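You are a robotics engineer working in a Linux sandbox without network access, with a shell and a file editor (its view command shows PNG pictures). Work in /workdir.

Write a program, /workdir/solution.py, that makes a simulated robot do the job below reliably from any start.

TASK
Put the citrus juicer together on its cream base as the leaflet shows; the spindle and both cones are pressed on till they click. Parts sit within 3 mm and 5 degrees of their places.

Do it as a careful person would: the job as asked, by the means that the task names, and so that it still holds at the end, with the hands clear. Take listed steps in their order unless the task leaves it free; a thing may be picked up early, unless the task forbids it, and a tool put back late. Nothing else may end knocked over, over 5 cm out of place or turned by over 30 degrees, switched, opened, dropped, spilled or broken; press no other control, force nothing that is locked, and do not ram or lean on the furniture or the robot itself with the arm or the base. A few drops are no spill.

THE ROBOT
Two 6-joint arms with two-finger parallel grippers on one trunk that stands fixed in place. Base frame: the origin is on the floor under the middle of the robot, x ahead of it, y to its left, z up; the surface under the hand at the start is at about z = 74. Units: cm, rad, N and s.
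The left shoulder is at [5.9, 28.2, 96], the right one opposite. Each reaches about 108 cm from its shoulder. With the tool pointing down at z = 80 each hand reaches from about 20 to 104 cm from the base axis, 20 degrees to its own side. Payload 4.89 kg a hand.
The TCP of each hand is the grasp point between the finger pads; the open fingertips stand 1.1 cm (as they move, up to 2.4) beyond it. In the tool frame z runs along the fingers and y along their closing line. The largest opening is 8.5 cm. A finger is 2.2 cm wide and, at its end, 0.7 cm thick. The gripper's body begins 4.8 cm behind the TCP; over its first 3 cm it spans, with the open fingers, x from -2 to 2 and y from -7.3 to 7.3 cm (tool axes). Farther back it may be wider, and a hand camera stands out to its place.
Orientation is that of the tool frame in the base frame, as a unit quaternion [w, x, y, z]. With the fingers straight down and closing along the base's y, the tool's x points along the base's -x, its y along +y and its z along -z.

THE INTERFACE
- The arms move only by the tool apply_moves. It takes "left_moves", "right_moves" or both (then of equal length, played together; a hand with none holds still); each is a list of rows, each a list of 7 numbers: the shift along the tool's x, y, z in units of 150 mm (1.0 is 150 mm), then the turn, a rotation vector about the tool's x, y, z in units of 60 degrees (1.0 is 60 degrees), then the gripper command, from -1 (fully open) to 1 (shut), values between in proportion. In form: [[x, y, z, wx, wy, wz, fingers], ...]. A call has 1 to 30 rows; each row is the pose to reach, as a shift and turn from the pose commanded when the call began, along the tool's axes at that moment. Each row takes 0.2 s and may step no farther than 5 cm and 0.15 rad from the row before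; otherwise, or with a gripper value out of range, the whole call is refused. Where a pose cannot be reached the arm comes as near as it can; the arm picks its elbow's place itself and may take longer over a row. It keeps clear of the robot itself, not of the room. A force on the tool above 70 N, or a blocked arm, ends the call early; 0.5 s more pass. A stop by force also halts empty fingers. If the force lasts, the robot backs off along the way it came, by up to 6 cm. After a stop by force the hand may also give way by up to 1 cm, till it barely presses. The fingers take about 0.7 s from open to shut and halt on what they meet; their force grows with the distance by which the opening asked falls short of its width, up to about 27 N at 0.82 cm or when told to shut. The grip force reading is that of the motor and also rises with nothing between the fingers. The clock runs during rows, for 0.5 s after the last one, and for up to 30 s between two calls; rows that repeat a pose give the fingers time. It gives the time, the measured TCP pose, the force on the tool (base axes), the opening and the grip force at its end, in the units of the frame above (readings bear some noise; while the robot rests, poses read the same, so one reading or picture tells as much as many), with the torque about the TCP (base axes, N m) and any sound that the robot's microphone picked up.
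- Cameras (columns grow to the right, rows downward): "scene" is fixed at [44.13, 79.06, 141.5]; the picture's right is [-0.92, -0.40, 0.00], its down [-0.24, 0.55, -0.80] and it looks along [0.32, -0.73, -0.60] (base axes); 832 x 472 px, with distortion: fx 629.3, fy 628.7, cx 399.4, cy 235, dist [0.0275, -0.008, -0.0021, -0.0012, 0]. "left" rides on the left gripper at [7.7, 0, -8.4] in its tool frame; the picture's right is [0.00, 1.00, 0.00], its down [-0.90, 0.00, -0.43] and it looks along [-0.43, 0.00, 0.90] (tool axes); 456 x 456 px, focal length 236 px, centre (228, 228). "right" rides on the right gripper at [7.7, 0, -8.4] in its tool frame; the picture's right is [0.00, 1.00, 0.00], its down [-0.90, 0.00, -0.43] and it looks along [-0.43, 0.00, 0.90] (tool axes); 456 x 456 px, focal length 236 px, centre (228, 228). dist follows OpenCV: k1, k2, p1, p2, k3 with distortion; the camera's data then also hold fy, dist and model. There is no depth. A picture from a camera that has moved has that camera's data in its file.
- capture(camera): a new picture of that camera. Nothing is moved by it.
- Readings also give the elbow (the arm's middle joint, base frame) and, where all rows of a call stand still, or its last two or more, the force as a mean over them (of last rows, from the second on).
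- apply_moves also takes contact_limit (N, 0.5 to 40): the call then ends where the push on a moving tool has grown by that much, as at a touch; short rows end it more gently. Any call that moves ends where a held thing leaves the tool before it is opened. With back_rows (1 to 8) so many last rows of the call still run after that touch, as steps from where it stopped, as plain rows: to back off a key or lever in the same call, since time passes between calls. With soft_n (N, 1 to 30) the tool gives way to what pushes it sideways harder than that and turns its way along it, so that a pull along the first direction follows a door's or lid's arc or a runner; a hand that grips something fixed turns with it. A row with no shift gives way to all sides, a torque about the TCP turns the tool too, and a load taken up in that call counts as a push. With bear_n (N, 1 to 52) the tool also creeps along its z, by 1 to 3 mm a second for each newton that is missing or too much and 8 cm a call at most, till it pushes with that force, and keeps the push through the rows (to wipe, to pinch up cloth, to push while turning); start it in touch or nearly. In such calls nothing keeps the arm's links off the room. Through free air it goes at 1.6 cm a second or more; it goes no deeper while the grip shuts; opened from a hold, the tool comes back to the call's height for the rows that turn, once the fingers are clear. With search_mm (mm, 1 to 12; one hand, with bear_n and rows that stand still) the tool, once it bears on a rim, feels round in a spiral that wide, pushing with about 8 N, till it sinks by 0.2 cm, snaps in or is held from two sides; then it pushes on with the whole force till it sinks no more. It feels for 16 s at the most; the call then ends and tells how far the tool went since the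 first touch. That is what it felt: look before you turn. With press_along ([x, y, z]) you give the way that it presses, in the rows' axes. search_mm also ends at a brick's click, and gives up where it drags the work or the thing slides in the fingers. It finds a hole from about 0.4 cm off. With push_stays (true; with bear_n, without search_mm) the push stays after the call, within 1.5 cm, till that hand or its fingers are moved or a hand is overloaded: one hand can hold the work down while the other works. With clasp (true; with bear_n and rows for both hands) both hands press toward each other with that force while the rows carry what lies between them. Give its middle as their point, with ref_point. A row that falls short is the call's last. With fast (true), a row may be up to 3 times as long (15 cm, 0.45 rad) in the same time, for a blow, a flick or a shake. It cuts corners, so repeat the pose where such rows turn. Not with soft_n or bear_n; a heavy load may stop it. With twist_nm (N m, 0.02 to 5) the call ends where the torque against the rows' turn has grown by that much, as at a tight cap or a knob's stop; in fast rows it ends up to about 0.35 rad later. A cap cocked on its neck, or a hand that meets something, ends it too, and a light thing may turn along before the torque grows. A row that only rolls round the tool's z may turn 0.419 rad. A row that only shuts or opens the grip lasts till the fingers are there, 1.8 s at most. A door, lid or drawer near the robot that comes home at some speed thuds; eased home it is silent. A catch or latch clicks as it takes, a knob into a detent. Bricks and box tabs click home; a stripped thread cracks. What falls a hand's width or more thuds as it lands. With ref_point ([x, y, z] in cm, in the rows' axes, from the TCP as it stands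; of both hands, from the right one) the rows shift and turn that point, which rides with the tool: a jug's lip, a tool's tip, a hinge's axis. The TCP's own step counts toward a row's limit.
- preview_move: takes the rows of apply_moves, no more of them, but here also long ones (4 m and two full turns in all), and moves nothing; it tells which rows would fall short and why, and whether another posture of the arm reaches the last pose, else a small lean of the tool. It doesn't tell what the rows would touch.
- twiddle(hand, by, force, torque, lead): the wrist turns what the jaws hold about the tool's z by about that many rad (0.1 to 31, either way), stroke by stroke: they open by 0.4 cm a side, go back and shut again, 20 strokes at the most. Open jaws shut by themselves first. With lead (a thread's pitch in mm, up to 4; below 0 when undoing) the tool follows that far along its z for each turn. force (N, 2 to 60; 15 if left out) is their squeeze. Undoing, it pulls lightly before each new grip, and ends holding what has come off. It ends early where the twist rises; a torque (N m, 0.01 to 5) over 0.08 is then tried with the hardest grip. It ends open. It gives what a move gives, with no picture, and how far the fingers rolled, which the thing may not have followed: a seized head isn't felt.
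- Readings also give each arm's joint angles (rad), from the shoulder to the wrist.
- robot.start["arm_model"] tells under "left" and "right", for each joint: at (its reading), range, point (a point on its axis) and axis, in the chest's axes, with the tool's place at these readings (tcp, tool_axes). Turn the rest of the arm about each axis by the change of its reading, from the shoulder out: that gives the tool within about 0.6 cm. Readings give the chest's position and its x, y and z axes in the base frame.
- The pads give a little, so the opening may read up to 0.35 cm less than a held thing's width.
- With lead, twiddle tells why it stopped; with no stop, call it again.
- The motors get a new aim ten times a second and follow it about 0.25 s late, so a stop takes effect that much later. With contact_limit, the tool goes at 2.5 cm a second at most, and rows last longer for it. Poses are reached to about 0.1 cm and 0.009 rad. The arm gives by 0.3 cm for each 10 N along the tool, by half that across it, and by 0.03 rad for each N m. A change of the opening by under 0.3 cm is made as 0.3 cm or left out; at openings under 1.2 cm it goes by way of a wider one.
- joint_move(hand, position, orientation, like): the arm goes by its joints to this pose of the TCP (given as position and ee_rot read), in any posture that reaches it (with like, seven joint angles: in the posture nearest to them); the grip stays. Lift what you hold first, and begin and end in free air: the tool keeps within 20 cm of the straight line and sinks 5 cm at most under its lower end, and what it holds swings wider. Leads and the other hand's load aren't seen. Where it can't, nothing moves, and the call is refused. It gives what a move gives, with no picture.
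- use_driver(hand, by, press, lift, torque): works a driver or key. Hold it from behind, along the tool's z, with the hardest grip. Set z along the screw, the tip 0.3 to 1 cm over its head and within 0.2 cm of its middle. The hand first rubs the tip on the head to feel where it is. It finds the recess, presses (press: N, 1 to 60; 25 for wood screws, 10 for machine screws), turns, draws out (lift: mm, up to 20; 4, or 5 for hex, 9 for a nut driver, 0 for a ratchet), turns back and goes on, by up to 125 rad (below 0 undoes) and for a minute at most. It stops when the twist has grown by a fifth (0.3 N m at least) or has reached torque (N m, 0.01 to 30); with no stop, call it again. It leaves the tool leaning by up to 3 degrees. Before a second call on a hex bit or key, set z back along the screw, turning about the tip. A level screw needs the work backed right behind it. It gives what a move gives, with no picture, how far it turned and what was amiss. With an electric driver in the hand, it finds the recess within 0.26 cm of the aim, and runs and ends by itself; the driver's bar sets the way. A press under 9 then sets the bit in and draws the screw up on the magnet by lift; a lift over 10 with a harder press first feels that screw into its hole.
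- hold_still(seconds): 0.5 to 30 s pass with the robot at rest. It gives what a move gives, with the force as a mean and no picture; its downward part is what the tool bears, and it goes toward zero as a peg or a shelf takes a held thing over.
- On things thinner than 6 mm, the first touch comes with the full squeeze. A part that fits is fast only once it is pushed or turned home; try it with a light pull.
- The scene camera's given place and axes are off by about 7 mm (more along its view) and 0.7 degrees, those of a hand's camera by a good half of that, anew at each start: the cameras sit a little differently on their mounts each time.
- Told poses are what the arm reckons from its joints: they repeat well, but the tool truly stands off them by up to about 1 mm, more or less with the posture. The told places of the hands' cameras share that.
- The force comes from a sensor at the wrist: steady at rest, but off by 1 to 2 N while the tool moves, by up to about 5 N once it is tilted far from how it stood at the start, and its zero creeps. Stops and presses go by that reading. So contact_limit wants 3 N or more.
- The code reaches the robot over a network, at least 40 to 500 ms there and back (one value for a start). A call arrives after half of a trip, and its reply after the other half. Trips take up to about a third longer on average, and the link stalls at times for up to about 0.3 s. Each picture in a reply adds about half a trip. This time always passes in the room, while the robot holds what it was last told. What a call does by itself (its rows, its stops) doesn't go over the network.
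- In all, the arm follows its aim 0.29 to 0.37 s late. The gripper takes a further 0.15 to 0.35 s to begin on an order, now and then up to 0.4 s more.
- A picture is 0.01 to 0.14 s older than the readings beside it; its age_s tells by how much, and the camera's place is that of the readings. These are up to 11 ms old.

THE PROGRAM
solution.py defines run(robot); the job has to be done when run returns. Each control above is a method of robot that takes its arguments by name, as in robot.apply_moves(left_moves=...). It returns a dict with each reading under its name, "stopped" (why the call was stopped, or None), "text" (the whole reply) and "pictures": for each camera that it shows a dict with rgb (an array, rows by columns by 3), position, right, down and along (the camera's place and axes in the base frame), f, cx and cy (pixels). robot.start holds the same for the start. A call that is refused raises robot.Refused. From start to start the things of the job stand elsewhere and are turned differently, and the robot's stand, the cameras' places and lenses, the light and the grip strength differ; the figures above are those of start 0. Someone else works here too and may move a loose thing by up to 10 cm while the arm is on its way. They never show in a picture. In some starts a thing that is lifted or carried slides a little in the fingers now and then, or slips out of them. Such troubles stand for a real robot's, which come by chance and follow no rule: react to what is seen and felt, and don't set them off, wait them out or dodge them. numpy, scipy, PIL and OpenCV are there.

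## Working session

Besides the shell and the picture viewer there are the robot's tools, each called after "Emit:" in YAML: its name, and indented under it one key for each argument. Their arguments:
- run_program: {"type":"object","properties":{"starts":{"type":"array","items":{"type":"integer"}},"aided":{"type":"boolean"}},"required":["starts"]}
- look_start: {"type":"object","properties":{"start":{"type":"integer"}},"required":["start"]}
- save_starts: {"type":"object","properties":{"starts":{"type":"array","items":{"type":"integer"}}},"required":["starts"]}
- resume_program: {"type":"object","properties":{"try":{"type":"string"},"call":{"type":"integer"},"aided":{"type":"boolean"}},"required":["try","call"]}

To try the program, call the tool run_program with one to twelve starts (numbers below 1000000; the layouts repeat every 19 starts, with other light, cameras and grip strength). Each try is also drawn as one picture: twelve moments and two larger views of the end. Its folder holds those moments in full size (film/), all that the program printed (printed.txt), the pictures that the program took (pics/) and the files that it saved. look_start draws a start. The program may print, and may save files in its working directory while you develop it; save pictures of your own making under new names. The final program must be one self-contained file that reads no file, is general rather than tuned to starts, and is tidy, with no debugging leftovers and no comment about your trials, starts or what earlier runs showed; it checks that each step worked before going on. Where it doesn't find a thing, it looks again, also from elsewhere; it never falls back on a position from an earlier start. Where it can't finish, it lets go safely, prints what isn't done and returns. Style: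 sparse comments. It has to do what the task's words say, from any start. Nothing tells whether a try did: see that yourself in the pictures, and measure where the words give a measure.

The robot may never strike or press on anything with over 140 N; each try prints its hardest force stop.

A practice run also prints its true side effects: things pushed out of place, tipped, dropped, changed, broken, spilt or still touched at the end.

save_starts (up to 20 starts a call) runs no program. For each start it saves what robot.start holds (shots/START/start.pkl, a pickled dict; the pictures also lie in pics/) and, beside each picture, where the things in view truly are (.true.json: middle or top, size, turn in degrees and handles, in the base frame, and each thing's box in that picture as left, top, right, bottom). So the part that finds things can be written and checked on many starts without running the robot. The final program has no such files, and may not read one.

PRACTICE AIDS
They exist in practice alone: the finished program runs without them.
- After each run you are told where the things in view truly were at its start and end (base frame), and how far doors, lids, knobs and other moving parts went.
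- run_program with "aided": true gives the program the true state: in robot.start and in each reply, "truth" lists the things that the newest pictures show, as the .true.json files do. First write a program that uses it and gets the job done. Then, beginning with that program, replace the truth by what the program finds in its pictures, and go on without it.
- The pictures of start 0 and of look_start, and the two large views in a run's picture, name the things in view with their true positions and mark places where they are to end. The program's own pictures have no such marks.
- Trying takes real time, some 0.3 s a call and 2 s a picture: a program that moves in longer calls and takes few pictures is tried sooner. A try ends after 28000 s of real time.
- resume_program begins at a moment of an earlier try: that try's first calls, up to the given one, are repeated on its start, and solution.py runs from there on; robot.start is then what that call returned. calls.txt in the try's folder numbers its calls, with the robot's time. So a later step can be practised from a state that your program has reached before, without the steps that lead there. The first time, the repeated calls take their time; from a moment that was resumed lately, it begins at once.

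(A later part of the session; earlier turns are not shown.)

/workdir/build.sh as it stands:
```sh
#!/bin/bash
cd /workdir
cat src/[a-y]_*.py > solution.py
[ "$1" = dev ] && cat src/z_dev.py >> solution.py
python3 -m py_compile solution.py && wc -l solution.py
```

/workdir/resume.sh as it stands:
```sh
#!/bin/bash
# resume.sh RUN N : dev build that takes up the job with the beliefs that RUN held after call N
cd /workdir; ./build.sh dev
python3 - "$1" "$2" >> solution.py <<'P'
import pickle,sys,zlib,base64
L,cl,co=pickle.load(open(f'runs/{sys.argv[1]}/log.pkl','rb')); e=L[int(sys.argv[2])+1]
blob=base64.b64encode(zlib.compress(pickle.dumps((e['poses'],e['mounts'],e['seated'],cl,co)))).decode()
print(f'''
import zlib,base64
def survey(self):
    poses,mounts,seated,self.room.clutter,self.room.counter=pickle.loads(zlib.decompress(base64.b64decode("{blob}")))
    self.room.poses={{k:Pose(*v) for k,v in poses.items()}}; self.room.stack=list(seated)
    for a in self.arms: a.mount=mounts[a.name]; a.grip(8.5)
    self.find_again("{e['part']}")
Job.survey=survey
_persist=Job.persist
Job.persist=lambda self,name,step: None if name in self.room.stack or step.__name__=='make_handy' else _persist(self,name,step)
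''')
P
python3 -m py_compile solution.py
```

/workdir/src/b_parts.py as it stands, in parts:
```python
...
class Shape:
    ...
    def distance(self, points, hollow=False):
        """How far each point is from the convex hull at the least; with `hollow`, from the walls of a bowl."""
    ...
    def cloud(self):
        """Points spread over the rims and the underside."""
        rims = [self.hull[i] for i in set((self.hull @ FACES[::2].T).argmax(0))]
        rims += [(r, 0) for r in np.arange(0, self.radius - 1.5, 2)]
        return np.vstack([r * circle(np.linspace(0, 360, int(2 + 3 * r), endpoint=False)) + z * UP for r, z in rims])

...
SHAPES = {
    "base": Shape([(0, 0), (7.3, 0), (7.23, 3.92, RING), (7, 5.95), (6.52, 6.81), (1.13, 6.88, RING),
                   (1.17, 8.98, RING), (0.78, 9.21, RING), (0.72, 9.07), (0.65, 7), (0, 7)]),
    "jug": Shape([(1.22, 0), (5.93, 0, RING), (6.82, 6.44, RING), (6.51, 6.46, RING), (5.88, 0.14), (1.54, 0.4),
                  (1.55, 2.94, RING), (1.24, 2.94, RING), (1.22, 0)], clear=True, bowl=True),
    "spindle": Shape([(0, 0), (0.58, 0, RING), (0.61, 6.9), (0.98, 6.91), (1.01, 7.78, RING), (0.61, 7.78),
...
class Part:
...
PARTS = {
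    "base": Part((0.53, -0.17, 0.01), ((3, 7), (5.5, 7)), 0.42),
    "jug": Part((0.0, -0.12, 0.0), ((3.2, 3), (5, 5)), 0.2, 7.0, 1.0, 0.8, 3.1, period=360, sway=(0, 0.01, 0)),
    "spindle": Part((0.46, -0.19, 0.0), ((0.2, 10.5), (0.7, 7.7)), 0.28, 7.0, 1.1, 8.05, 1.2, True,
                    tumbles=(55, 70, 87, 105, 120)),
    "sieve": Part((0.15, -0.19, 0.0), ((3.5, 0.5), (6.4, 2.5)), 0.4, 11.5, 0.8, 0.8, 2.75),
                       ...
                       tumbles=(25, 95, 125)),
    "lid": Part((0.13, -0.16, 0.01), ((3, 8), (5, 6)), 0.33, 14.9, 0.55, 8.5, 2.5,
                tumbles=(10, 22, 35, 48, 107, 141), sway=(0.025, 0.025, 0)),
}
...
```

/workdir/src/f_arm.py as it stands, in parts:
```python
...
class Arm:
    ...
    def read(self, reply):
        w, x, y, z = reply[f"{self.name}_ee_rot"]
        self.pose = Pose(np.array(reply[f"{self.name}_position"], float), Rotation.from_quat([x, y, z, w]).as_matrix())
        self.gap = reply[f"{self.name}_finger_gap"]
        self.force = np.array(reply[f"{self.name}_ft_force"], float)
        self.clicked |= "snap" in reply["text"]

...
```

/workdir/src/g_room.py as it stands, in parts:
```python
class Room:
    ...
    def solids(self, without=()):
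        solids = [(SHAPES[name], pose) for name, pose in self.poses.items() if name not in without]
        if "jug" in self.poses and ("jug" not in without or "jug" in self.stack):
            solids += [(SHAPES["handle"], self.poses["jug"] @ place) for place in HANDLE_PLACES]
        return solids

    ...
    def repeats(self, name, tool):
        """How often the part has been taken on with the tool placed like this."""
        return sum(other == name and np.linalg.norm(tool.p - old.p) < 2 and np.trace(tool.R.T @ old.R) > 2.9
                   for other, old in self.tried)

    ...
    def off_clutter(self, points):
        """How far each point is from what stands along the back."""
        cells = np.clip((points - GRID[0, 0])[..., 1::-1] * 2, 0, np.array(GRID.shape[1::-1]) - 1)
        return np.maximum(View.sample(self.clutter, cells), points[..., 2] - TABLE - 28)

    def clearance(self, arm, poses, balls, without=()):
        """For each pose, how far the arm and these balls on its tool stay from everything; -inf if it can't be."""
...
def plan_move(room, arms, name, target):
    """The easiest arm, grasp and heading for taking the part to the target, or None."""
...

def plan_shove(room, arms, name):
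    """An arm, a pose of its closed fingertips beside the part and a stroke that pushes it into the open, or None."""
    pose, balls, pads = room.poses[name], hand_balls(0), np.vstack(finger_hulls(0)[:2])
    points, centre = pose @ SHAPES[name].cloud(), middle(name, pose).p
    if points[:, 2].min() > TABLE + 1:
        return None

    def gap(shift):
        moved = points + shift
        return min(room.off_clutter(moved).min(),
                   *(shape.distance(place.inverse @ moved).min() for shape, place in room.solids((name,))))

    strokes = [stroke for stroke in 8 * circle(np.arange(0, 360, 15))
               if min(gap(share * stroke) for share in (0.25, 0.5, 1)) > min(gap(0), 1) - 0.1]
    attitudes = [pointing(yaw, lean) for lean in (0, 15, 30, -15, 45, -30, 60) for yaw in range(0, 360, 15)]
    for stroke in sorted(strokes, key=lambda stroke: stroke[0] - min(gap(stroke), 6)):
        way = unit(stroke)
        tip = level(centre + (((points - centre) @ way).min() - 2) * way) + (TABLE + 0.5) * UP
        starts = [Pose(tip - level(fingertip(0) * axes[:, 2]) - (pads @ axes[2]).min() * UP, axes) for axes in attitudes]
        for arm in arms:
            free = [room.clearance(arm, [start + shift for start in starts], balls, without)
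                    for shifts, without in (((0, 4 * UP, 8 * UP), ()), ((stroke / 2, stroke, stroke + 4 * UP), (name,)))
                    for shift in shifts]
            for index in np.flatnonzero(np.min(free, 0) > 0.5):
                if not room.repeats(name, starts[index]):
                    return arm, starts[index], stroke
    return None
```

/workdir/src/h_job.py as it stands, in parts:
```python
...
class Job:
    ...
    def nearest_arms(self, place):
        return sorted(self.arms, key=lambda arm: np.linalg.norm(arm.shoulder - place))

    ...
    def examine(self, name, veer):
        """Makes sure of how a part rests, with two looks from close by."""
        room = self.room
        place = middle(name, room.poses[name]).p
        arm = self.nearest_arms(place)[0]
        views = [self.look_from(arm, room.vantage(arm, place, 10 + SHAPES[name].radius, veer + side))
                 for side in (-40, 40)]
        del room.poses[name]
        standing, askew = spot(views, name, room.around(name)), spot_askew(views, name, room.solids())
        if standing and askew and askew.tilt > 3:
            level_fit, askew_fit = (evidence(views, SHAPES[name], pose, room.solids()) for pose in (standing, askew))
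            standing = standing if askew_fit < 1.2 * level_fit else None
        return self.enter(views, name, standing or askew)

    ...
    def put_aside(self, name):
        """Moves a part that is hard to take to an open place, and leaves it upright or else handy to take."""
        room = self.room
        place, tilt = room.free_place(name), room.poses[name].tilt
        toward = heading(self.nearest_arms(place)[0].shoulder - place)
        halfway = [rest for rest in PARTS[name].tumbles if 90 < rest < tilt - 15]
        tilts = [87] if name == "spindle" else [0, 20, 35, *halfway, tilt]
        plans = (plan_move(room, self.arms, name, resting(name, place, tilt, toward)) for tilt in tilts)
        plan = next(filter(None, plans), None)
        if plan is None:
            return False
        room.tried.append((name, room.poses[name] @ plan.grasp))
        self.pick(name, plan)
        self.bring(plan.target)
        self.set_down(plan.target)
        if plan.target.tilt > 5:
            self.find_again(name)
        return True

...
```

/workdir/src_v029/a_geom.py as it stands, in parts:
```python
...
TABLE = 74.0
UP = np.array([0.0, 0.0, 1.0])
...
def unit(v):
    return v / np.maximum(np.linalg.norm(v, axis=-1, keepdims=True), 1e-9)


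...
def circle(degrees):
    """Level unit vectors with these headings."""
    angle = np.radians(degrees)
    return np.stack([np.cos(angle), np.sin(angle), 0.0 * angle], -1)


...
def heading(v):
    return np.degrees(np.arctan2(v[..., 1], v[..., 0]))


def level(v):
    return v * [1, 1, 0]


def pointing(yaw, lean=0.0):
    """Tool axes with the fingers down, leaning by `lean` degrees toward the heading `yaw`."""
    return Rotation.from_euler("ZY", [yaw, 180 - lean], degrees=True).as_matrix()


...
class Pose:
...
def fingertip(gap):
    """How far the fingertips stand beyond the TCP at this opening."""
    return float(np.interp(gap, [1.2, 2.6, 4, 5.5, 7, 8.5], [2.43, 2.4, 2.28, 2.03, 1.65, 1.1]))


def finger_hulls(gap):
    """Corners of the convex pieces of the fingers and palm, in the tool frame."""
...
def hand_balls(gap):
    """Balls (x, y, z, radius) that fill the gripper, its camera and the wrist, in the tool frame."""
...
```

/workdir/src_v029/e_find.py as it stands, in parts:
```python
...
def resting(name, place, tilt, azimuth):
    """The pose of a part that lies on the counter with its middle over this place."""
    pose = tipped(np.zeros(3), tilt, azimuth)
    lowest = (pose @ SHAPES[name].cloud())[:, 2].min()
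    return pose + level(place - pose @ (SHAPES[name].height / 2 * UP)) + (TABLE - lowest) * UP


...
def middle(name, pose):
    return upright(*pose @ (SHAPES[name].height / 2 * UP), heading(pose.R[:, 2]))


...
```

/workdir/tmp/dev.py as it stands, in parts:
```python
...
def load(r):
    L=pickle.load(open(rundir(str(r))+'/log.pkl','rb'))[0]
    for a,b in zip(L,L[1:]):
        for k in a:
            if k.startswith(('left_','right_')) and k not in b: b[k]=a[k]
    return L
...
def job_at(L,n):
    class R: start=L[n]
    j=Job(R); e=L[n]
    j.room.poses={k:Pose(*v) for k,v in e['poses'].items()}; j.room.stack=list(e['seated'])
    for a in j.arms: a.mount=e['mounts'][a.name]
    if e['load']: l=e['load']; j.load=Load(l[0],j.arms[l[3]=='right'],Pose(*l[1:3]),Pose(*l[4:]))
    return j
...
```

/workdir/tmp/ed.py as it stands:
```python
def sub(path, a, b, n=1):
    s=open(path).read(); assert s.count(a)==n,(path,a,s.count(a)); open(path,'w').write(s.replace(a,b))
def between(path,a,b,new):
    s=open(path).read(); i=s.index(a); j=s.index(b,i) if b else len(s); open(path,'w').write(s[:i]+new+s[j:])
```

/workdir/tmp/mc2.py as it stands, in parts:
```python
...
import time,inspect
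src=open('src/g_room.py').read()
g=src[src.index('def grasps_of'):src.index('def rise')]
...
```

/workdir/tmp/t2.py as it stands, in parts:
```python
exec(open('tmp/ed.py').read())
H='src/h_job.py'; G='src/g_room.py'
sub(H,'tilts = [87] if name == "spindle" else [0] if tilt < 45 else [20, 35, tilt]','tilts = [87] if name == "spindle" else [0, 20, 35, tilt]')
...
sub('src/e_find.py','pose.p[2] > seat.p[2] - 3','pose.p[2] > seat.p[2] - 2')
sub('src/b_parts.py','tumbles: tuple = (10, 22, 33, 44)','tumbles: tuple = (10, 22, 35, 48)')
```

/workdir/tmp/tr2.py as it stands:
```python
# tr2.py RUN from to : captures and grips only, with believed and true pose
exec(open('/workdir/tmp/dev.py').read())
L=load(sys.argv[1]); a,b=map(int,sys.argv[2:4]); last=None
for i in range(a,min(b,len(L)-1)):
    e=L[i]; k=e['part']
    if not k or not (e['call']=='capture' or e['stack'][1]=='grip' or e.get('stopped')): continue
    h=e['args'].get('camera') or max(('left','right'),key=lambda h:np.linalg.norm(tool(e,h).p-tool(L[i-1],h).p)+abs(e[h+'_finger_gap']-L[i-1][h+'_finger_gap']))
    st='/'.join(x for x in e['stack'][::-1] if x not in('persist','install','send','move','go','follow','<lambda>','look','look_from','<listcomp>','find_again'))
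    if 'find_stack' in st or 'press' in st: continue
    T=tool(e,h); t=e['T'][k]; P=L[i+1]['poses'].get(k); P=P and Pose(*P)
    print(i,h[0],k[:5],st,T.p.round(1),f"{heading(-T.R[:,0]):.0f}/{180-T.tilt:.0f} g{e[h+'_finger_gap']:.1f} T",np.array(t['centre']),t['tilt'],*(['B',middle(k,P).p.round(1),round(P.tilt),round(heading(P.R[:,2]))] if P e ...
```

```bash
cd /workdir && head -3 runs/032_start83/calls.txt && sed -n '325,336p' runs/032_start83/calls.txt | cut -c1-150; wc -l runs/032_start83/calls.txt
```

```text
1 2.5 s apply_moves
2 4.1 s apply_moves
3 4.4 s capture
325 652.3 s apply_moves
326 652.6 s capture
327 681.7 s apply_moves
328 682.0 s capture
329 703.8 s apply_moves
330 705.6 s apply_moves
331 705.9 s capture
332 709.5 s apply_moves
333 709.8 s capture
334 741.8 s apply_moves
335 745.0 s apply_moves
336 746.1 s apply_moves
880 runs/032_start83/calls.txt
```

Emit:
resume_program:
  try: "032_start83"
  call: 333
  aided: true

```text
start 83: the program ran to its end; ended at 1473 s after 264 calls; force stops 0; side effects: none; picture: runs/033_start83/film.png
truly, at the start (base frame, cm): juicer base middle [62.1, 0.2, 78.6], turned 87.0 degrees; juice jug middle [84.3, 34.5, 77.2], turned 92.0 degrees; fine sieve middle [67.2, 17.4, 75.2], turned -98.0 degrees; pulp basket middle [75.0, -17.1, 75.7], turned 11.0 degrees; pulp paddle middle [79.9, -35.0, 75.6], turned -150.0 degrees; dome lid middle [95.5, -32.5, 79.0], turned 92.0 degrees; drive spindle middle [58.6, 31.6, 80.0], turned -60.0 degrees; small cone middle [82.1, 8.2, 75.8], turned -139.0 degrees; large cone middle [88.1, -0.8, 76.8], turned -23.0 degrees; spindle block middle [58.6, 31.6, 75.7], turned -60.0 degrees
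truly, at the end (base frame, cm): juicer base middle [62.1, 0.2, 78.6], turned 87.0 degrees; juice jug middle [62.1, -2.0, 84.2], turned -90.0 degrees; fine sieve middle [62.2, 0.3, 86.7], turned -118.0 degrees; pulp basket middle [62.1, 0.2, 88.0], turned 31.0 degrees; pulp paddle middle [62.1, -0.8, 88.7], turned -89.0 degrees; dome lid middle [62.1, 0.3, 93.9], turned 109.0 degrees; large cone middle [62.1, 0.2, 93.4], turned -13.0 degrees; spindle block middle [58.6, 31.6, 75.7], turned -60.0 degrees
lid: it slipped out of the hand
lid: it slipped out of the hand
```

```bash
cd /workdir && timeout 200 python3 tmp/tr2.py 033_start83 0 640 | grep -E 'pick/grip|release|bring|STOP' | cut -c1-170 | head -30; ./resume.sh 029_start79 379
```

```text
27 r lid put_on/put_aside/pick/grip [ 74.7 -20.4  95.9] 57/0 g4.3 T [ 74.7 -20.4  78.6] 141 B [ 74.8 -20.4  78.6] 141 -156 
36 r lid put_on/put_aside/pick/grip [ 74.  -13.1  83.1] 24/1 g1.0 T [ 74.5 -20.4  78.6] 141 B [ 74.8 -20.4  78.6] 141 -156 
40 r lid put_on/put_aside/bring [ 74.8 -13.6  84.7] 47/33 g1.0 T [ 76.6 -21.7  82.5] 107 B [ 76.9 -21.6  83.5] 103 -132 
42 r lid put_on/put_aside/set_down/lower [ 74.7 -13.6  82.3] 46/29 g1.0 T [ 76.5 -21.6  79.9] 111 B [ 76.9 -21.6  83.5] 103 -132 STOP
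44 r lid put_on/put_aside/set_down/lower [ 74.7 -13.6  82.3] 46/29 g1.0 T [ 76.5 -21.6  79.9] 111 B [ 76.9 -21.6  83.5] 103 -132 STOP
47 r lid put_on/put_aside/set_down/lower [ 74.8 -13.6  82.3] 47/29 g1.0 T [ 76.6 -21.6  79.9] 111 B [ 76.9 -21.6  83.5] 103 -132 STOP
50 r lid put_on/put_aside/set_down/lower [ 74.9 -13.5  82.4] 46/28 g1.0 T [ 76.6 -21.5  79.9] 111 B [ 76.9 -21.6  83.5] 103 -132 STOP
53 r lid put_on/put_aside/set_down/lower [ 74.7 -13.5  82.4] 46/29 g1.0 T [ 76.4 -21.5  79.9] 111 B [ 76.9 -21.6  83.5] 103 -132 STOP
56 r lid put_on/put_aside/set_down/lower [ 74.6 -13.6  82.3] 47/29 g1.0 T [ 76.4 -21.7  79.9] 111 B [ 76.9 -21.6  83.5] 103 -132 STOP
59 r lid put_on/put_aside/set_down/lower [ 74.8 -13.7  82.3] 47/28 g1.0 T [ 76.5 -21.7  79.9] 111 B [ 76.9 -21.6  83.5] 103 -132 STOP
62 r lid put_on/put_aside/set_down/lower [ 74.8 -13.7  82.3] 46/29 g1.0 T [ 76.5 -21.7  79.9] 110 B [ 76.9 -21.6  83.5] 103 -132 STOP
65 r lid put_on/put_aside/set_down/lower [ 75.  -13.5  82.3] 47/29 g1.0 T [ 76.7 -21.5  79.9] 110 B [ 76.9 -21.6  83.5] 103 -132 STOP
68 r lid put_on/put_aside/set_down/lower [ 75.  -13.4  82.3] 46/29 g1.0 T [ 76.6 -21.5  79.9] 110 B [ 76.9 -21.6  83.5] 103 -132 STOP
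71 r lid put_on/put_aside/set_down/lower [ 74.8 -13.3  82.3] 47/28 g1.0 T [ 76.5 -21.3  79.9] 110 B [ 76.9 -21.6  83.5] 103 -132 STOP
74 r lid put_on/put_aside/set_down/lower [ 74.6 -13.4  82.2] 46/29 g1.0 T [ 76.3 -21.4  79.9] 110 B [ 76.9 -21.6  83.5] 103 -132 STOP
77 r lid put_on/put_aside/set_down/lower [ 74.6 -13.4  82.3] 47/28 g1.0 T [ 76.2 -21.4  79.9] 109 B [ 76.9 -21.6  83.5] 103 -132 STOP
80 r lid put_on/put_aside/set_down/lower [ 74.6 -13.5  82.2] 46/29 g1.0 T [ 76.3 -21.6  79.9] 109 B [ 76.9 -21.6  83.5] 103 -132 STOP
83 r lid put_on/put_aside/set_down/lower [ 74.6 -13.6  82.2] 46/28 g1.0 T [ 76.2 -21.7  79.9] 109 B [ 76.9 -21.6  83.5] 103 -132 STOP
86 r lid put_on/put_aside/set_down/lower [ 74.6 -13.7  82.2] 47/29 g1.0 T [ 76.3 -21.8  80. ] 109 B [ 76.9 -21.6  83.5] 103 -132 STOP
89 r lid put_on/put_aside/set_down/lower [ 74.8 -13.8  82.2] 46/29 g1.0 T [ 76.4 -21.8  80. ] 109 B [ 76.9 -21.6  83.5] 103 -132 STOP
92 r lid put_on/put_aside/set_down/lower [ 74.9 -13.8  82.2] 47/29 g1.0 T [ 76.6 -21.8  80. ] 108 B [ 76.9 -21.6  83.5] 103 -132 STOP
95 r lid put_on/put_aside/set_down/lower [ 75.  -13.7  82.1] 46/29 g1.0 T [ 76.6 -21.7  80. ] 108 B [ 76.9 -21.6  83.5] 103 -132 STOP
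98 r lid put_on/put_aside/set_down/lower [ 75.  -13.6  82.2] 46/29 g1.0 T [ 76.6 -21.7  80. ] 108 B [ 76.9 -21.6  83.5] 103 -132 STOP
100 r lid put_on/put_aside/set_down [ 75.  -13.6  82.2] 46/29 g1.0 T [ 76.6 -21.7  80. ] 108 B [ 76.8 -21.6  79.9] 107 -132 STOP
101 r lid put_on/put_aside/set_down/release/grip [ 75.  -13.6  82.2] 46/29 g2.5 T [ 70.  -25.1  78.6] 141 B [ 76.8 -21.6  79.9] 107 -132 
125 r lid put_on/put_aside/pick/grip [ 70.  -25.1  96. ] 90/0 g4.4 T [ 70.  -25.1  78.6] 141 B [ 70.  -25.1  78.5] 141 -86 
135 r lid put_on/put_aside/pick/grip [ 70.3 -29.6  76.4] -86/60 g2.6 T [ 69.8 -25.1  78.6] 140 B [ 69.8 -25.1  78.5] 140 -83 
138 r lid put_on/put_aside/bring/travel [ 70.9 -28.3  88.8] -55/51 g0.0 T [ 72.7 -26.   79.4] 123 B [ 69.8 -25.1  78.5] 140 -83 STOP
162 r lid put_on/put_aside/pick/grip [ 71.9 -27.3  96. ] 18/0 g4.3 T [ 71.9 -27.4  78.6] 141 B [ 72.  -27.3  78.6] 141 -110 
172 r lid put_on/put_aside/pick/grip [ 70.4 -31.5  76.4] -110/60 g2.6 T [ 72.  -27.3  78.6] 140 B [ 72.  -27.3  78.4] 140 -110 
1481 solution.py
```

Emit:
resume_program:
  try: "029_start79"
  call: 379
  aided: true

```text
start 79: the program ran to its end; ended at 1097 s after 124 calls; force stops 0; side effects: none; picture: runs/034_start79/film.png
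truly, at the start (base frame, cm): juicer base middle [81.0, 10.0, 78.6], turned -90.0 degrees; juice jug middle [94.5, 39.1, 77.2], turned 4.0 degrees; fine sieve middle [73.1, 27.3, 75.2], turned 90.0 degrees; pulp basket middle [77.8, -10.0, 75.7], turned 158.0 degrees; pulp paddle middle [71.5, -29.6, 75.6], turned 24.0 degrees; dome lid middle [98.2, -16.0, 79.0], turned -64.0 degrees; drive spindle middle [78.2, 40.9, 80.0], turned -99.0 degrees; small cone middle [100.6, 4.0, 75.8], turned 56.0 degrees; large cone middle [95.2, 24.2, 76.8], turned 170.0 degrees; spindle block middle [78.2, 40.9, 75.7], turned -99.0 degrees
truly, at the end (base frame, cm): juicer base middle [81.0, 10.0, 78.6], turned -90.0 degrees; juice jug middle [81.0, 7.9, 84.2], turned -90.0 degrees; fine sieve middle [81.0, 10.0, 86.7], turned 79.0 degrees; pulp basket middle [81.0, 10.0, 88.0], turned -170.0 degrees; pulp paddle middle [81.9, 10.5, 88.7], turned 28.0 degrees; dome lid middle [81.0, 9.9, 93.9], turned -44.0 degrees; small cone middle [81.0, 10.0, 92.2], turned -105.0 degrees; large cone middle [81.0, 10.0, 93.4], turned 111.0 degrees
```

```bash
cd /workdir && timeout 200 python3 tmp/tr2.py 033_start83 172 640 | grep -E 'pick/grip|release|bring|STOP' | cut -c1-170 | head -20; echo; timeout 200 python3 tmp/tr2.py 034_start79 0 640 | grep -E 'shove|pick/grip|release|bring|STOP' | cut -c1-170 | head -20
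cat > tmp/q6.py <<'P'
exec(open('/workdir/tmp/dev.py').read())
L=load('032_start83'); j=job_at(L,76); room=j.room
for place in ([75.5,-19.5,74],[66,-30,74],[56,-30,74],[70,30,74]):
  place=np.array(place); arm=j.nearest_arms(place)[0]; toward=heading(arm.shoulder-place); out=[]
  for d in range(-120,121,30):
    room.poses['lid']=resting('lid',place,141,toward-arm.side*d)
    p=plan_move(room,j.arms,'lid',resting('lid',place,35,0)); out.append(f'{d}:{p.cost:.0f}{p.arm.name[0]}' if p else f'{d}:-')
  print(place,*out)
P
timeout 400 python3 tmp/q6.py
```

```text
172 r lid put_on/put_aside/pick/grip [ 70.4 -31.5  76.4] -110/60 g2.6 T [ 72.  -27.3  78.6] 140 B [ 72.  -27.3  78.4] 140 -110 
175 r lid put_on/put_aside/bring/travel [ 72.3 -28.7  88.7] -60/51 g0.0 T [ 74.4 -25.2  78.7] 139 B [ 72.  -27.3  78.4] 140 -110 STOP
199 r lid put_on/put_aside/pick/grip [ 74.2 -25.1  95.9] 54/0 g4.4 T [ 74.3 -25.2  78.6] 141 B [ 74.3 -25.2  78.5] 141 -119 
209 r lid put_on/put_aside/pick/grip [ 72.1 -29.1  76.4] -118/61 g2.6 T [ 74.1 -25.1  78.6] 140 B [ 74.1 -25.   78.4] 140 -115 
214 r lid put_on/put_aside/bring [ 78.4 -21.9  88.6] 3/60 g2.6 T [ 78.7 -21.8  83.6] 20 B [ 78.8 -21.7  83.6] 20 3 
216 r lid put_on/put_aside/set_down/lower [ 78.4 -22.   86.2] 5/60 g2.6 T [ 78.7 -21.9  81.2] 20 B [ 78.8 -21.9  81.2] 20 6 STOP
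217 r lid put_on/put_aside/set_down/release/grip [ 78.4 -22.   86.2] 5/60 g4.0 T [ 79.6 -21.4  79. ] 0 B [ 78.8 -21.9  81.2] 20 6 
242 r lid put_on/pick/grip [ 62.1   0.3 102.7] 30/0 g4.3 T [ 79.6 -21.4  79. ] 0 B [ 79.7 -21.3  79. ] 0 0 
251 r lid put_on/pick/grip [ 79.6 -21.3  84.8] 10/0 g2.6 T [ 79.6 -21.3  79. ] 0 B [ 79.7 -21.3  79. ] 0 0 
255 r lid put_on/bring [ 62.1   0.3 109.6] 30/0 g2.6 T [ 62.2   0.3 103.8] 0 B [ 62.2   0.3 103.7] 0 -161 
259 r lid put_on/lower [62.1  0.3 99.7] 30/0 g2.6 T [62.2  0.3 93.9] 0 B [62.2  0.3 93.8] 0 0 STOP
260 r lid put_on/release/grip [62.1  0.3 99.7] 30/0 g4.1 T [62.1  0.3 93.9] 0 B [62.2  0.3 93.8] 0 0 

33 r large put_on/shove/grip [ 45. -52. 106.] -10/0 g0.0 T [91.7  5.4 76.8] 0 B [91.8  5.5 76.8] 0 0 
54 l large put_on/shove/find [ 80.5   3.  107.9] 15/15 g8.5 T [94.7 11.4 76.8] 0 
56 l large put_on/shove/find [ 80.5  23.  108. ] 35/15 g8.5 T [94.7 11.4 76.8] 0 B [95.1 11.6 76.7] 95 2 
59 l large put_on/shove/find/examine [95.1 11.7 89.6] -24/15 g8.5 T [94.7 11.4 76.8] 0 B [95.1 11.6 76.7] 95 2 
62 l large put_on/shove/find/examine [95.2 11.6 91.7] 57/15 g8.5 T [94.7 11.4 76.8] 0 B [94.8 11.4 76.8] 0 0 
66 l large put_on/pick/grip [ 81.2  10.1 100.3] 50/10 g7.6 T [94.7 11.4 76.8] 0 B [94.8 11.4 76.8] 0 0 
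75 l large put_on/pick/grip [94.6 11.5 76.5] 150/10 g5.7 T [94.7 11.4 76.8] 0 B [94.8 11.4 76.8] 0 0 
80 l large put_on/bring [81.2 10.2 99.1] 50/10 g5.7 T [81.1 10.1 99. ] 1 B [81.1 10.  99. ] 1 -122 
83 l large put_on/lower [81.2 10.1 93.6] 50/11 g5.7 T [81.  10.  93.6] 1 B [81.1 10.  99. ] 1 -122 STOP
94 l large put_on/release/grip [81.2 10.1 93.1] 50/11 g7.1 T [81.  10.  93.4] 0 B [81.  10.  93.4] 0 0 
102 r lid put_on/pick/grip [ 80.4   9.7 103. ] 30/25 g4.3 T [ 98.2 -16.   79. ] 0 B [ 98.2 -15.9  79. ] 0 0 
111 r lid put_on/pick/grip [ 97.4 -15.9  85.2] 10/25 g2.5 T [ 98.2 -15.8  79. ] 0 B [ 98.2 -15.9  79. ] 0 0 
115 r lid put_on/bring [ 80.3   9.7 109.9] 30/25 g2.5 T [ 81.   10.  103.7] 0 B [ 81.   10.1 103.7] 0 22 
119 r lid put_on/lower [ 80.4   9.5 100.1] 30/25 g2.5 T [81.   9.9 93.9] 0 B [81.  10.  93.9] 0 0 STOP
120 r lid put_on/release/grip [ 80.3   9.5 100.1] 30/25 g4.0 T [81.   9.9 93.9] 0 B [81.  10.  93.9] 0 0 
[ 75.5 -19.5  74. ] -120:- -90:- -60:- -30:- 0:- 30:68r 60:65r 90:64r 120:-
[ 66 -30  74] -120:- -90:- -60:- -30:- 0:- 30:67r 60:65r 90:63r 120:63r
[ 56 -30  74] -120:- -90:- -60:- -30:- 0:- 30:- 60:64r 90:63r 120:63r
[70 30 74] -120:- -90:- -60:- -30:- 0:- 30:- 60:79l 90:64l 120:63l
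```

```bash
cd /workdir && python3 - <<'P'
exec(open('tmp/ed.py').read())
sub('src/h_job.py','''        toward = heading(self.nearest_arms(place)[0].shoulder - place)
        halfway = [rest for rest in PARTS[name].tumbles if 90 < rest < tilt - 15]
        tilts = [87] if name == "spindle" else [0, 20, 35, *halfway, tilt]
''','''        arm = self.nearest_arms(place)[0]
        toward = heading(arm.shoulder - place) - 80 * arm.side * (name == "lid")  # its knob is taken from the side
        tilts = [87] if name == "spindle" else [0, 20, 35, tilt]
''')
sub('src/b_parts.py','''    "lid": Part((0.13, -0.16, 0.01), ((3, 8), (5, 6)), 0.33, 14.9, 0.55, 8.5, 2.5,
                tumbles=(10, 22, 35, 48, 107, 141), sway=(0.025, 0.025, 0)),''','''    "lid": Part((0.13, -0.16, 0.01), ((3, 8), (5, 6)), 0.33, 14.9, 0.55, 8.5, 2.5,
                tumbles=(10, 22, 35, 48, 141), sway=(0.025, 0.025, 0)),''')
between('src/g_room.py','def plan_shove(','','''def plan_shove(room, arms, name):
    """An arm, a pose of its closed fingertips beside the part and a stroke that pushes it into the open, or None."""
    pose, balls, pads = room.poses[name], hand_balls(0), np.vstack(finger_hulls(0)[:2])
    points, centre = pose @ SHAPES[name].cloud(), middle(name, pose).p
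    if points[:, 2].min() > TABLE + 1:
        return None

    def gap(shift):
        gaps = [shape.distance(place.inverse @ (points + shift)).min() for shape, place in room.solids((name,))]
        return min(room.off_clutter(points + shift).min(), *gaps)

    def clear(arm, starts, shifts, without=()):
        return np.all([room.clearance(arm, [start + shift for start in starts], balls, without) > 0.5
                       for shift in shifts], 0)

    strokes = [stroke for stroke in 8 * circle(np.arange(0, 360, 15))
               if min(gap(share * stroke) for share in (0.25, 0.5, 1)) > min(gap(0), 1) - 0.1]
    attitudes = [pointing(yaw, lean) for lean in (0, 15, 30, -15, 45, -30, 60) for yaw in range(0, 360, 15)]
    touches = [Pose(-level(fingertip(0) * axes[:, 2]) - (pads @ axes[2]).min() * UP, axes) for axes in attitudes]
    for stroke, arm in product(sorted(strokes, key=lambda stroke: stroke[0] - min(gap(stroke), 6)), arms):
        way = unit(stroke)
        behind = level(centre + (((points - centre) @ way).min() - 2) * way) + (TABLE + 0.5) * UP
        starts = [touch + behind for touch in touches]
        fits = clear(arm, starts, (0, 4 * UP, 8 * UP)) & clear(arm, starts, (stroke / 2, stroke, stroke + 4 * UP), [name])
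        for start, fit in zip(starts, fits):
            if fit and not room.repeats(name, start):
                return arm, start, stroke
    return None
''')
sub('src/g_room.py','''        fits = clear(arm, starts, (0, 4 * UP, 8 * UP)) & clear(arm, starts, (stroke / 2, stroke, stroke + 4 * UP), [name])
''','''        fits = clear(arm, starts, (0, 4 * UP, 8 * UP))
        fits &= clear(arm, starts, (stroke / 2, stroke, stroke + 4 * UP), (name,))
''')
P
awk 'length>120' src/[a-y]*.py; cat tmp/sh.py | head -30; ./build.sh dev; cp -r src src_v035
```

```text
exec(open('/workdir/tmp/dev.py').read())
import time
cases=pickle.load(open('tmp/mc0.pkl','rb'))+pickle.load(open('tmp/mc1.pkl','rb'))
L=load('029_start79'); cases.append(('runs/029_start79',len(L)-3,'large cone',*next(e['poses']['large cone'] for e in L[::-1] if 'large cone' in e['poses'])))
last=None
for d,i,n,p,R in cases:
    if d!=last: L=load(d); _,cl,co=pickle.load(open(d+'/log.pkl','rb')); last=d
    j=job_at(L,i); room=j.room; room.clutter,room.counter=cl,co; room.poses[n]=Pose(p,R)
    t=time.time(); s=plan_shove(room,j.arms,n); t=time.time()-t
    if not s: print(d[-2:],n,None,round(t,1)); continue
    a,st,k=s
    try: room.route(a,st+8*UP,hand_balls(0)); ok=True
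    except Mishap: ok=False
    room.poses[n]+=k; pose=room.poses[n]
    place=room.free_place(n); toward=heading(j.nearest_arms(place)[0].shoulder-place)
    pl=plan_move(room,j.arms,n,resting(n,place,pose.tilt,toward))
    print(d[-2:],n,(middle(n,Pose(p,R)).p-room.poses['base'].p)[:2].round(),a.name,round(heading(k)),'tool',round(heading(st.R[:,2])),round(180-st.tilt),'route',ok,'then',pl and round(pl.cost),round(t,1))
1483 solution.py
```

Emit:
run_program:
  starts: [88,89,90,91,92,93,94,95,96,97,98,99]
  aided: true

```text
start 88: the program ran to its end; ended at 473 s after 284 calls; force stops 0; side effects: none; picture: runs/035_start88/film.png
truly, at the start (base frame, cm): juicer base middle [66.8, -5.8, 78.6], turned -179.0 degrees; juice jug middle [86.4, 25.1, 77.2], turned 98.0 degrees; fine sieve middle [67.4, 12.7, 75.2], turned 180.0 degrees; pulp basket middle [69.0, -22.5, 75.7], turned 1.0 degrees; pulp paddle middle [63.0, -39.6, 75.6], turned 26.0 degrees; dome lid middle [79.1, -46.7, 79.0], turned 90.0 degrees; drive spindle middle [60.5, 25.7, 80.0], turned -113.0 degrees; small cone middle [88.1, -6.9, 75.8], turned -173.0 degrees; large cone middle [79.2, 4.1, 76.8], turned 92.0 degrees; spindle block middle [60.5, 25.7, 75.7], turned -113.0 degrees
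truly, at the end (base frame, cm): juicer base middle [66.8, -5.8, 78.6], turned -179.0 degrees; juice jug middle [66.8, -8.0, 84.2], turned -92.0 degrees; fine sieve middle [66.8, -5.8, 86.7], turned 170.0 degrees; pulp basket middle [66.8, -5.8, 88.0], turned 12.0 degrees; pulp paddle middle [67.8, -5.3, 88.7], turned 31.0 degrees; dome lid middle [66.8, -5.8, 93.9], turned 120.0 degrees; large cone middle [66.8, -5.8, 93.4], turned 83.0 degrees; spindle block middle [60.5, 25.7, 75.7], turned -113.0 degrees
basket: it is not where it was

start 89: the program ran to its end; ended at 754 s after 374 calls; force stops 0; side effects: none; picture: runs/035_start89/film.png
truly, at the start (base frame, cm): juicer base middle [76.0, 0.0, 78.6], turned -90.0 degrees; juice jug middle [88.3, 39.1, 77.2], turned 162.0 degrees; fine sieve middle [71.3, 17.3, 75.2], turned -171.0 degrees; pulp basket middle [63.5, -17.4, 75.7], turned 89.0 degrees; pulp paddle middle [79.2, -29.2, 75.6], turned -67.0 degrees; dome lid middle [96.7, -33.7, 79.0], turned 105.0 degrees; drive spindle middle [65.8, 30.9, 80.0], turned -93.0 degrees; small cone middle [93.3, -7.0, 75.8], turned -17.0 degrees; large cone middle [92.0, 12.2, 76.8], turned -137.0 degrees; spindle block middle [65.8, 30.9, 75.7], turned -93.0 degrees
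truly, at the end (base frame, cm): juicer base middle [76.0, 0.0, 78.6], turned -90.0 degrees; juice jug middle [75.9, -2.2, 84.2], turned -92.0 degrees; fine sieve middle [76.0, 0.0, 86.7], turned 179.0 degrees; pulp basket middle [76.1, 0.0, 88.0], turned 98.0 degrees; pulp paddle middle [76.1, -1.1, 88.7], turned -84.0 degrees; dome lid middle [76.0, 0.0, 93.9], turned 118.0 degrees; large cone middle [76.0, 0.0, 93.4], turned -109.0 degrees; spindle block middle [65.8, 30.9, 75.7], turned -93.0 degrees
large cone: it slipped out of the hand
lid: it slipped out of the hand
lid: it slipped out of the hand

start 90: the program ran to its end; ended at 526 s after 258 calls; force stops 0; side effects: none; picture: runs/035_start90/film.png
truly, at the start (base frame, cm): juicer base middle [69.6, 4.7, 78.6], turned -179.0 degrees; juice jug middle [87.4, 43.5, 77.2], turned 102.0 degrees; fine sieve middle [84.1, 22.8, 75.2], turned -110.0 degrees; pulp basket middle [65.9, -16.4, 75.7], turned 3.0 degrees; pulp paddle middle [63.6, -31.9, 75.6], turned 37.0 degrees; dome lid middle [91.0, -18.2, 79.0], turned -85.0 degrees; drive spindle middle [62.4, 26.9, 80.0], turned -103.0 degrees; small cone middle [94.3, 3.9, 75.8], turned 99.0 degrees; large cone middle [84.8, -2.5, 76.8], turned -91.0 degrees; spindle block middle [62.4, 26.9, 75.7], turned -103.0 degrees
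truly, at the end (base frame, cm): juicer base middle [69.6, 4.7, 78.6], turned -179.0 degrees; juice jug middle [69.5, 2.5, 84.2], turned -92.0 degrees; fine sieve middle [69.6, 4.7, 86.7], turned -130.0 degrees; pulp basket middle [69.6, 4.6, 88.0], turned 23.0 degrees; pulp paddle middle [70.5, 5.2, 88.7], turned 30.0 degrees; dome lid middle [69.6, 4.6, 93.9], turned -65.0 degrees; small cone middle [69.6, 4.7, 92.2], turned 100.0 degrees; large cone middle [69.6, 4.7, 93.4], turned -81.0 degrees; spindle block middle [62.4, 26.9, 75.7], turned -103.0 degrees

start 91: the program ran to its end; ended at 548 s after 293 calls; force stops 0; side effects: none; picture: runs/035_start91/film.png
truly, at the start (base frame, cm): juicer base middle [69.9, -4.7, 78.6], turned -84.0 degrees; juice jug middle [87.0, 21.8, 77.2], turned 81.0 degrees; fine sieve middle [70.5, 12.5, 75.2], turned -90.0 degrees; pulp basket middle [73.6, -23.7, 75.7], turned -64.0 degrees; pulp paddle middle [50.2, -33.1, 75.6], turned 51.0 degrees; dome lid middle [86.6, -45.2, 79.0], turned 92.0 degrees; drive spindle middle [65.1, 24.7, 80.0], turned -89.0 degrees; small cone middle [87.4, -8.1, 75.8], turned 109.0 degrees; large cone middle [53.0, 9.0, 76.8], turned 173.0 degrees; spindle block middle [65.1, 24.7, 75.7], turned -89.0 degrees
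truly, at the end (base frame, cm): juicer base middle [69.9, -4.7, 78.6], turned -84.0 degrees; juice jug middle [69.9, -6.9, 84.2], turned -91.0 degrees; fine sieve middle [69.9, -4.6, 86.7], turned -110.0 degrees; pulp basket middle [69.9, -4.7, 88.0], turned -34.0 degrees; pulp paddle middle [70.9, -4.1, 88.7], turned 31.0 degrees; dome lid middle [69.9, -4.7, 93.9], turned 123.0 degrees; drive spindle middle [69.9, -4.7, 86.5], turned -119.0 degrees; large cone middle [69.9, -4.7, 93.4], turned 152.0 degrees
sieve: it slipped out of the hand

start 92: the program ran to its end; ended at 627 s after 321 calls; force stops 0; side effects: none; picture: runs/035_start92/film.png
truly, at the start (base frame, cm): juicer base middle [77.9, 4.1, 78.6], turned -87.0 degrees; juice jug middle [94.9, 37.8, 77.2], turned 87.0 degrees; fine sieve middle [70.4, 24.0, 75.2], turned 177.0 degrees; pulp basket middle [74.9, -15.8, 75.7], turned -100.0 degrees; pulp paddle middle [76.7, -34.3, 75.6], turned 153.0 degrees; dome lid middle [99.4, -23.5, 79.0], turned -73.0 degrees; drive spindle middle [75.9, 38.1, 80.0], turned -92.0 degrees; small cone middle [92.1, 1.5, 75.8], turned -18.0 degrees; large cone middle [92.0, 23.0, 76.8], turned -87.0 degrees; spindle block middle [75.9, 38.1, 75.7], turned -92.0 degrees
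truly, at the end (base frame, cm): juicer base middle [77.9, 4.1, 78.6], turned -87.0 degrees; juice jug middle [78.1, 2.0, 84.2], turned -87.0 degrees; fine sieve middle [77.9, 4.1, 86.7], turned 157.0 degrees; pulp basket middle [78.0, 4.1, 88.0], turned -91.0 degrees; pulp paddle middle [76.9, 4.7, 88.7], turned 150.0 degrees; dome lid middle [77.9, 4.0, 93.9], turned -62.0 degrees; large cone middle [77.9, 4.1, 93.4], turned -107.0 degrees
lid: it slipped out of the hand

start 93: the program ran to its end; ended at 420 s after 260 calls; force stops 0; side effects: none; picture: runs/035_start93/film.png
truly, at the start (base frame, cm): juicer base middle [80.3, 5.1, 78.6], turned -93.0 degrees; juice jug middle [90.0, 38.5, 77.2], turned 81.0 degrees; fine sieve middle [80.5, 22.5, 75.2], turned -90.0 degrees; pulp basket middle [82.8, -14.6, 75.7], turned -86.0 degrees; pulp paddle middle [75.7, -35.5, 75.6], turned 0.0 degrees; dome lid middle [103.2, -32.9, 79.0], turned -116.0 degrees; drive spindle middle [75.1, 40.4, 80.0], turned -80.0 degrees; small cone middle [66.5, -7.9, 75.8], turned -84.0 degrees; large cone middle [61.5, 4.1, 76.8], turned -131.0 degrees; spindle block middle [75.1, 40.4, 75.7], turned -80.0 degrees
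truly, at the end (base frame, cm): juicer base middle [80.3, 5.1, 78.6], turned -93.0 degrees; juice jug middle [80.3, 2.8, 84.2], turned -91.0 degrees; fine sieve middle [80.3, 5.1, 86.7], turned -110.0 degrees; pulp basket middle [80.4, 5.0, 88.0], turned -96.0 degrees; pulp paddle middle [81.3, 5.6, 88.7], turned 30.0 degrees; dome lid middle [80.3, 5.1, 93.9], turned -95.0 degrees; large cone middle [80.3, 5.1, 93.4], turned -131.0 degrees; spindle block middle [75.1, 40.4, 75.7], turned -80.0 degrees

start 94: the program ran to its end; ended at 404 s after 252 calls; force stops 0; side effects: none; picture: runs/035_start94/film.png
truly, at the start (base frame, cm): juicer base middle [68.3, 5.1, 78.6], turned -91.0 degrees; juice jug middle [73.7, 48.5, 77.2], turned -4.0 degrees; fine sieve middle [70.5, 23.0, 75.2], turned -76.0 degrees; pulp basket middle [59.9, -12.7, 75.7], turned 8.0 degrees; pulp paddle middle [52.7, -30.6, 75.6], turned 179.0 degrees; dome lid middle [80.4, -32.0, 79.0], turned -22.0 degrees; drive spindle middle [57.1, 31.2, 80.0], turned -92.0 degrees; small cone middle [81.7, 5.8, 75.8], turned -105.0 degrees; large cone middle [88.5, 18.0, 76.8], turned 112.0 degrees; spindle block middle [57.1, 31.2, 75.7], turned -92.0 degrees
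truly, at the end (base frame, cm): juicer base middle [68.3, 5.1, 78.6], turned -91.0 degrees; juice jug middle [68.3, 3.0, 84.2], turned -90.0 degrees; fine sieve middle [68.3, 5.1, 86.7], turned -96.0 degrees; pulp basket middle [68.4, 5.1, 88.0], turned 28.0 degrees; pulp paddle middle [67.4, 5.8, 88.7], turned 148.0 degrees; dome lid middle [68.3, 5.2, 93.9], turned 8.0 degrees; large cone middle [68.3, 5.1, 93.4], turned 101.0 degrees; spindle block middle [57.1, 31.2, 75.7], turned -92.0 degrees

start 95: the program ran to its end; ended at 434 s after 277 calls; force stops 0; side effects: none; picture: runs/035_start95/film.png
truly, at the start (base frame, cm): juicer base middle [76.0, 5.0, 78.6], turned -90.0 degrees; juice jug middle [87.1, 27.2, 77.2], turned -86.0 degrees; fine sieve middle [67.4, 24.4, 75.2], turned -112.0 degrees; pulp basket middle [78.0, -12.5, 75.7], turned -69.0 degrees; pulp paddle middle [66.9, -31.0, 75.6], turned 151.0 degrees; dome lid middle [88.5, -30.8, 79.0], turned -174.0 degrees; drive spindle middle [72.1, 40.1, 80.0], turned -83.0 degrees; small cone middle [50.1, -17.5, 75.8], turned 115.0 degrees; large cone middle [89.9, 3.3, 76.8], turned 24.0 degrees; spindle block middle [72.1, 40.1, 75.7], turned -83.0 degrees
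truly, at the end (base frame, cm): juicer base middle [76.0, 5.0, 78.6], turned -90.0 degrees; juice jug middle [76.1, 2.8, 84.2], turned -88.0 degrees; fine sieve middle [76.0, 5.0, 86.7], turned -132.0 degrees; pulp basket middle [76.1, 5.0, 88.0], turned -110.0 degrees; pulp paddle middle [75.1, 5.6, 88.7], turned 147.0 degrees; dome lid middle [76.0, 5.0, 93.9], turned -144.0 degrees; large cone middle [76.0, 5.0, 93.4], turned 41.0 degrees; spindle block middle [72.1, 40.1, 75.7], turned -83.0 degrees

start 96: the program ran to its end; ended at 596 s after 322 calls; force stops 0; side effects: none; picture: runs/035_start96/film.png
truly, at the start (base frame, cm): juicer base middle [76.2, 11.5, 78.6], turned -89.0 degrees; juice jug middle [91.3, 42.2, 77.2], turned 82.0 degrees; fine sieve middle [73.9, 30.1, 75.2], turned -90.0 degrees; pulp basket middle [59.5, -6.1, 75.7], turned -99.0 degrees; pulp paddle middle [72.6, -34.6, 75.6], turned 16.0 degrees; dome lid middle [91.2, -11.5, 79.0], turned 27.0 degrees; drive spindle middle [59.4, 36.8, 80.0], turned -58.0 degrees; small cone middle [85.7, 25.7, 75.8], turned -22.0 degrees; large cone middle [93.2, 8.6, 76.8], turned -85.0 degrees; spindle block middle [59.4, 36.8, 75.7], turned -58.0 degrees
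truly, at the end (base frame, cm): juicer base middle [70.7, 12.8, 78.6], turned -89.0 degrees; juice jug middle [70.6, 10.7, 84.2], turned -92.0 degrees; fine sieve middle [70.7, 12.8, 86.7], turned -100.0 degrees; pulp basket middle [70.6, 12.8, 88.0], turned -79.0 degrees; pulp paddle middle [71.6, 13.5, 88.7], turned 31.0 degrees; dome lid middle [70.6, 12.8, 93.9], turned 47.0 degrees; large cone middle [70.7, 12.8, 93.4], turned -72.0 degrees; spindle block middle [59.4, 36.8, 75.7], turned -58.0 degrees
paddle: it slipped out of the hand

start 97: the program ran to its end; ended at 484 s after 268 calls; force stops 0; side effects: none; picture: runs/035_start97/film.png
truly, at the start (base frame, cm): juicer base middle [71.1, -4.4, 78.6], turned -161.0 degrees; juice jug middle [88.2, 37.8, 77.2], turned 74.0 degrees; fine sieve middle [77.1, 17.3, 75.2], turned -95.0 degrees; pulp basket middle [54.7, -27.1, 75.7], turned 166.0 degrees; pulp paddle middle [75.0, -28.4, 75.6], turned -144.0 degrees; dome lid middle [91.0, -16.9, 79.0], turned -11.0 degrees; drive spindle middle [62.6, 19.9, 80.0], turned -93.0 degrees; small cone middle [93.0, 18.9, 75.8], turned 0.0 degrees; large cone middle [91.3, -0.5, 76.8], turned -149.0 degrees; spindle block middle [62.6, 19.9, 75.7], turned -93.0 degrees
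truly, at the end (base frame, cm): juicer base middle [71.1, -4.4, 78.6], turned -161.0 degrees; juice jug middle [71.0, -6.6, 84.2], turned -92.0 degrees; fine sieve middle [71.1, -4.4, 86.7], turned -115.0 degrees; pulp basket middle [71.1, -4.5, 88.0], turned -175.0 degrees; pulp paddle middle [71.0, -5.6, 88.7], turned -90.0 degrees; dome lid middle [71.0, -4.4, 93.9], turned -1.0 degrees; large cone middle [71.1, -4.4, 93.4], turned -150.0 degrees

start 98: the program ran to its end; ended at 437 s after 276 calls; force stops 0; side effects: none; picture: runs/035_start98/film.png
truly, at the start (base frame, cm): juicer base middle [81.0, 10.0, 78.6], turned -90.0 degrees; juice jug middle [94.5, 39.1, 77.2], turned 4.0 degrees; fine sieve middle [73.1, 27.3, 75.2], turned 90.0 degrees; pulp basket middle [77.8, -10.0, 75.7], turned 158.0 degrees; pulp paddle middle [71.5, -29.6, 75.6], turned 24.0 degrees; dome lid middle [98.2, -16.0, 79.0], turned -64.0 degrees; drive spindle middle [78.2, 40.9, 80.0], turned -99.0 degrees; small cone middle [100.6, 4.0, 75.8], turned 56.0 degrees; large cone middle [95.2, 24.2, 76.8], turned 170.0 degrees; spindle block middle [78.2, 40.9, 75.7], turned -99.0 degrees
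truly, at the end (base frame, cm): juicer base middle [81.0, 10.0, 78.6], turned -90.0 degrees; juice jug middle [80.9, 7.8, 84.2], turned -90.0 degrees; fine sieve middle [80.9, 10.0, 86.7], turned 79.0 degrees; pulp basket middle [80.9, 10.0, 88.0], turned -173.0 degrees; pulp paddle middle [81.9, 10.5, 88.7], turned 29.0 degrees; dome lid middle [80.9, 9.9, 93.9], turned -44.0 degrees; large cone middle [81.0, 10.0, 93.4], turned 160.0 degrees

start 99: the program ran to its end; ended at 382 s after 251 calls; force stops 0; side effects: none; picture: runs/035_start99/film.png
truly, at the start (base frame, cm): juicer base middle [72.6, -4.8, 78.6], turned -97.0 degrees; juice jug middle [86.9, 36.2, 77.2], turned 176.0 degrees; fine sieve middle [85.5, 14.1, 75.2], turned -20.0 degrees; pulp basket middle [77.6, -26.6, 75.7], turned -90.0 degrees; pulp paddle middle [71.2, -49.7, 75.6], turned -97.0 degrees; dome lid middle [96.3, -36.3, 79.0], turned -58.0 degrees; drive spindle middle [66.1, 16.1, 80.0], turned -66.0 degrees; small cone middle [64.6, -19.5, 75.8], turned 171.0 degrees; large cone middle [91.4, -6.1, 76.8], turned 176.0 degrees; spindle block middle [66.1, 16.1, 75.7], turned -66.0 degrees
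truly, at the end (base frame, cm): juicer base middle [72.6, -4.8, 78.6], turned -97.0 degrees; juice jug middle [72.6, -7.0, 84.2], turned -90.0 degrees; fine sieve middle [72.5, -4.9, 86.7], turned -39.0 degrees; pulp basket middle [72.6, -4.8, 88.0], turned -70.0 degrees; pulp paddle middle [72.6, -5.9, 88.7], turned -90.0 degrees; dome lid middle [72.5, -4.8, 93.9], turned -38.0 degrees; drive spindle middle [72.6, -4.8, 86.5], turned -86.0 degrees; small cone middle [72.6, -4.8, 92.2], turned -169.0 degrees; large cone middle [72.6, -4.8, 93.4], turned 156.0 degrees
```

```bash
cd /workdir && ./build.sh && grep -n '#' solution.py | cut -c1-150 && python3 -m pyflakes solution.py 2>&1 | head
```

```text
1450 solution.py
14:OPENING = 1.8  # how much wider than a part the fingers stand before they take it
239:    colour: tuple  # brightness, warmth and greenness, each against the counter's wood
240:    probes: tuple  # rings (radius, height) where that colour shows from above
241:    contrast: float  # least edge strength of a true outline
242:    seat: float = 0.0  # height of the foot above the counter, once assembled
243:    leeway: float = 0.0  # if it comes to rest farther above its seat than this, it has caught on a rim
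244:    tips: float = 0.0  # height of the fingertips above the foot, when gripped
245:    width: float = 0.0  # width at the grip
247:    period: int = 0  # turn after which it looks the same again; 0 if it is round
248:    tumbles: tuple = (10, 22, 35, 48)  # tilts at which it can come to lie or lean
249:    sway: tuple = (0, 0.02, 0)  # how far it tends to swing between the pads
439:ANY_SHADE = (0.8, 0.06, 0.05)  # colour tolerance for a part whose lit side is not known
660:    pan: np.ndarray  # heading of the arm's plane
661:    stretch: np.ndarray  # from the shoulder to the wrist
662:    twist: np.ndarray  # angle of the last joint
663:    balls: np.ndarray  # centres of balls that fill wrist and forearm
706:        folded = (camera < 10.5) | (self.side * (z * across).sum(1) > 0.7)  # the hand would meet its own forearm
781:        self.tried = []  # grasps made so far, each as a part's name and the tool's pose
919:    grasp: Pose  # the tool in the part's frame
920:    target: Pose  # where the part is to go
1034:    held: Pose  # the part in the tool's frame
1035:    origin: Pose  # where it was taken from
1046:    # Moving about
1070:    # Finding things
1156:        with suppress(Mishap):  # a part that lies on the stack hides it, or makes it seem a little shifted
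1217:    # Handling
1325:        toward = heading(arm.shoulder - place) - 80 * arm.side * (name == "lid")  # its knob is taken from the side
1373:        # What bears this much without a click is home already.
1395:    # The job
python3.13: No module named pyflakes
```

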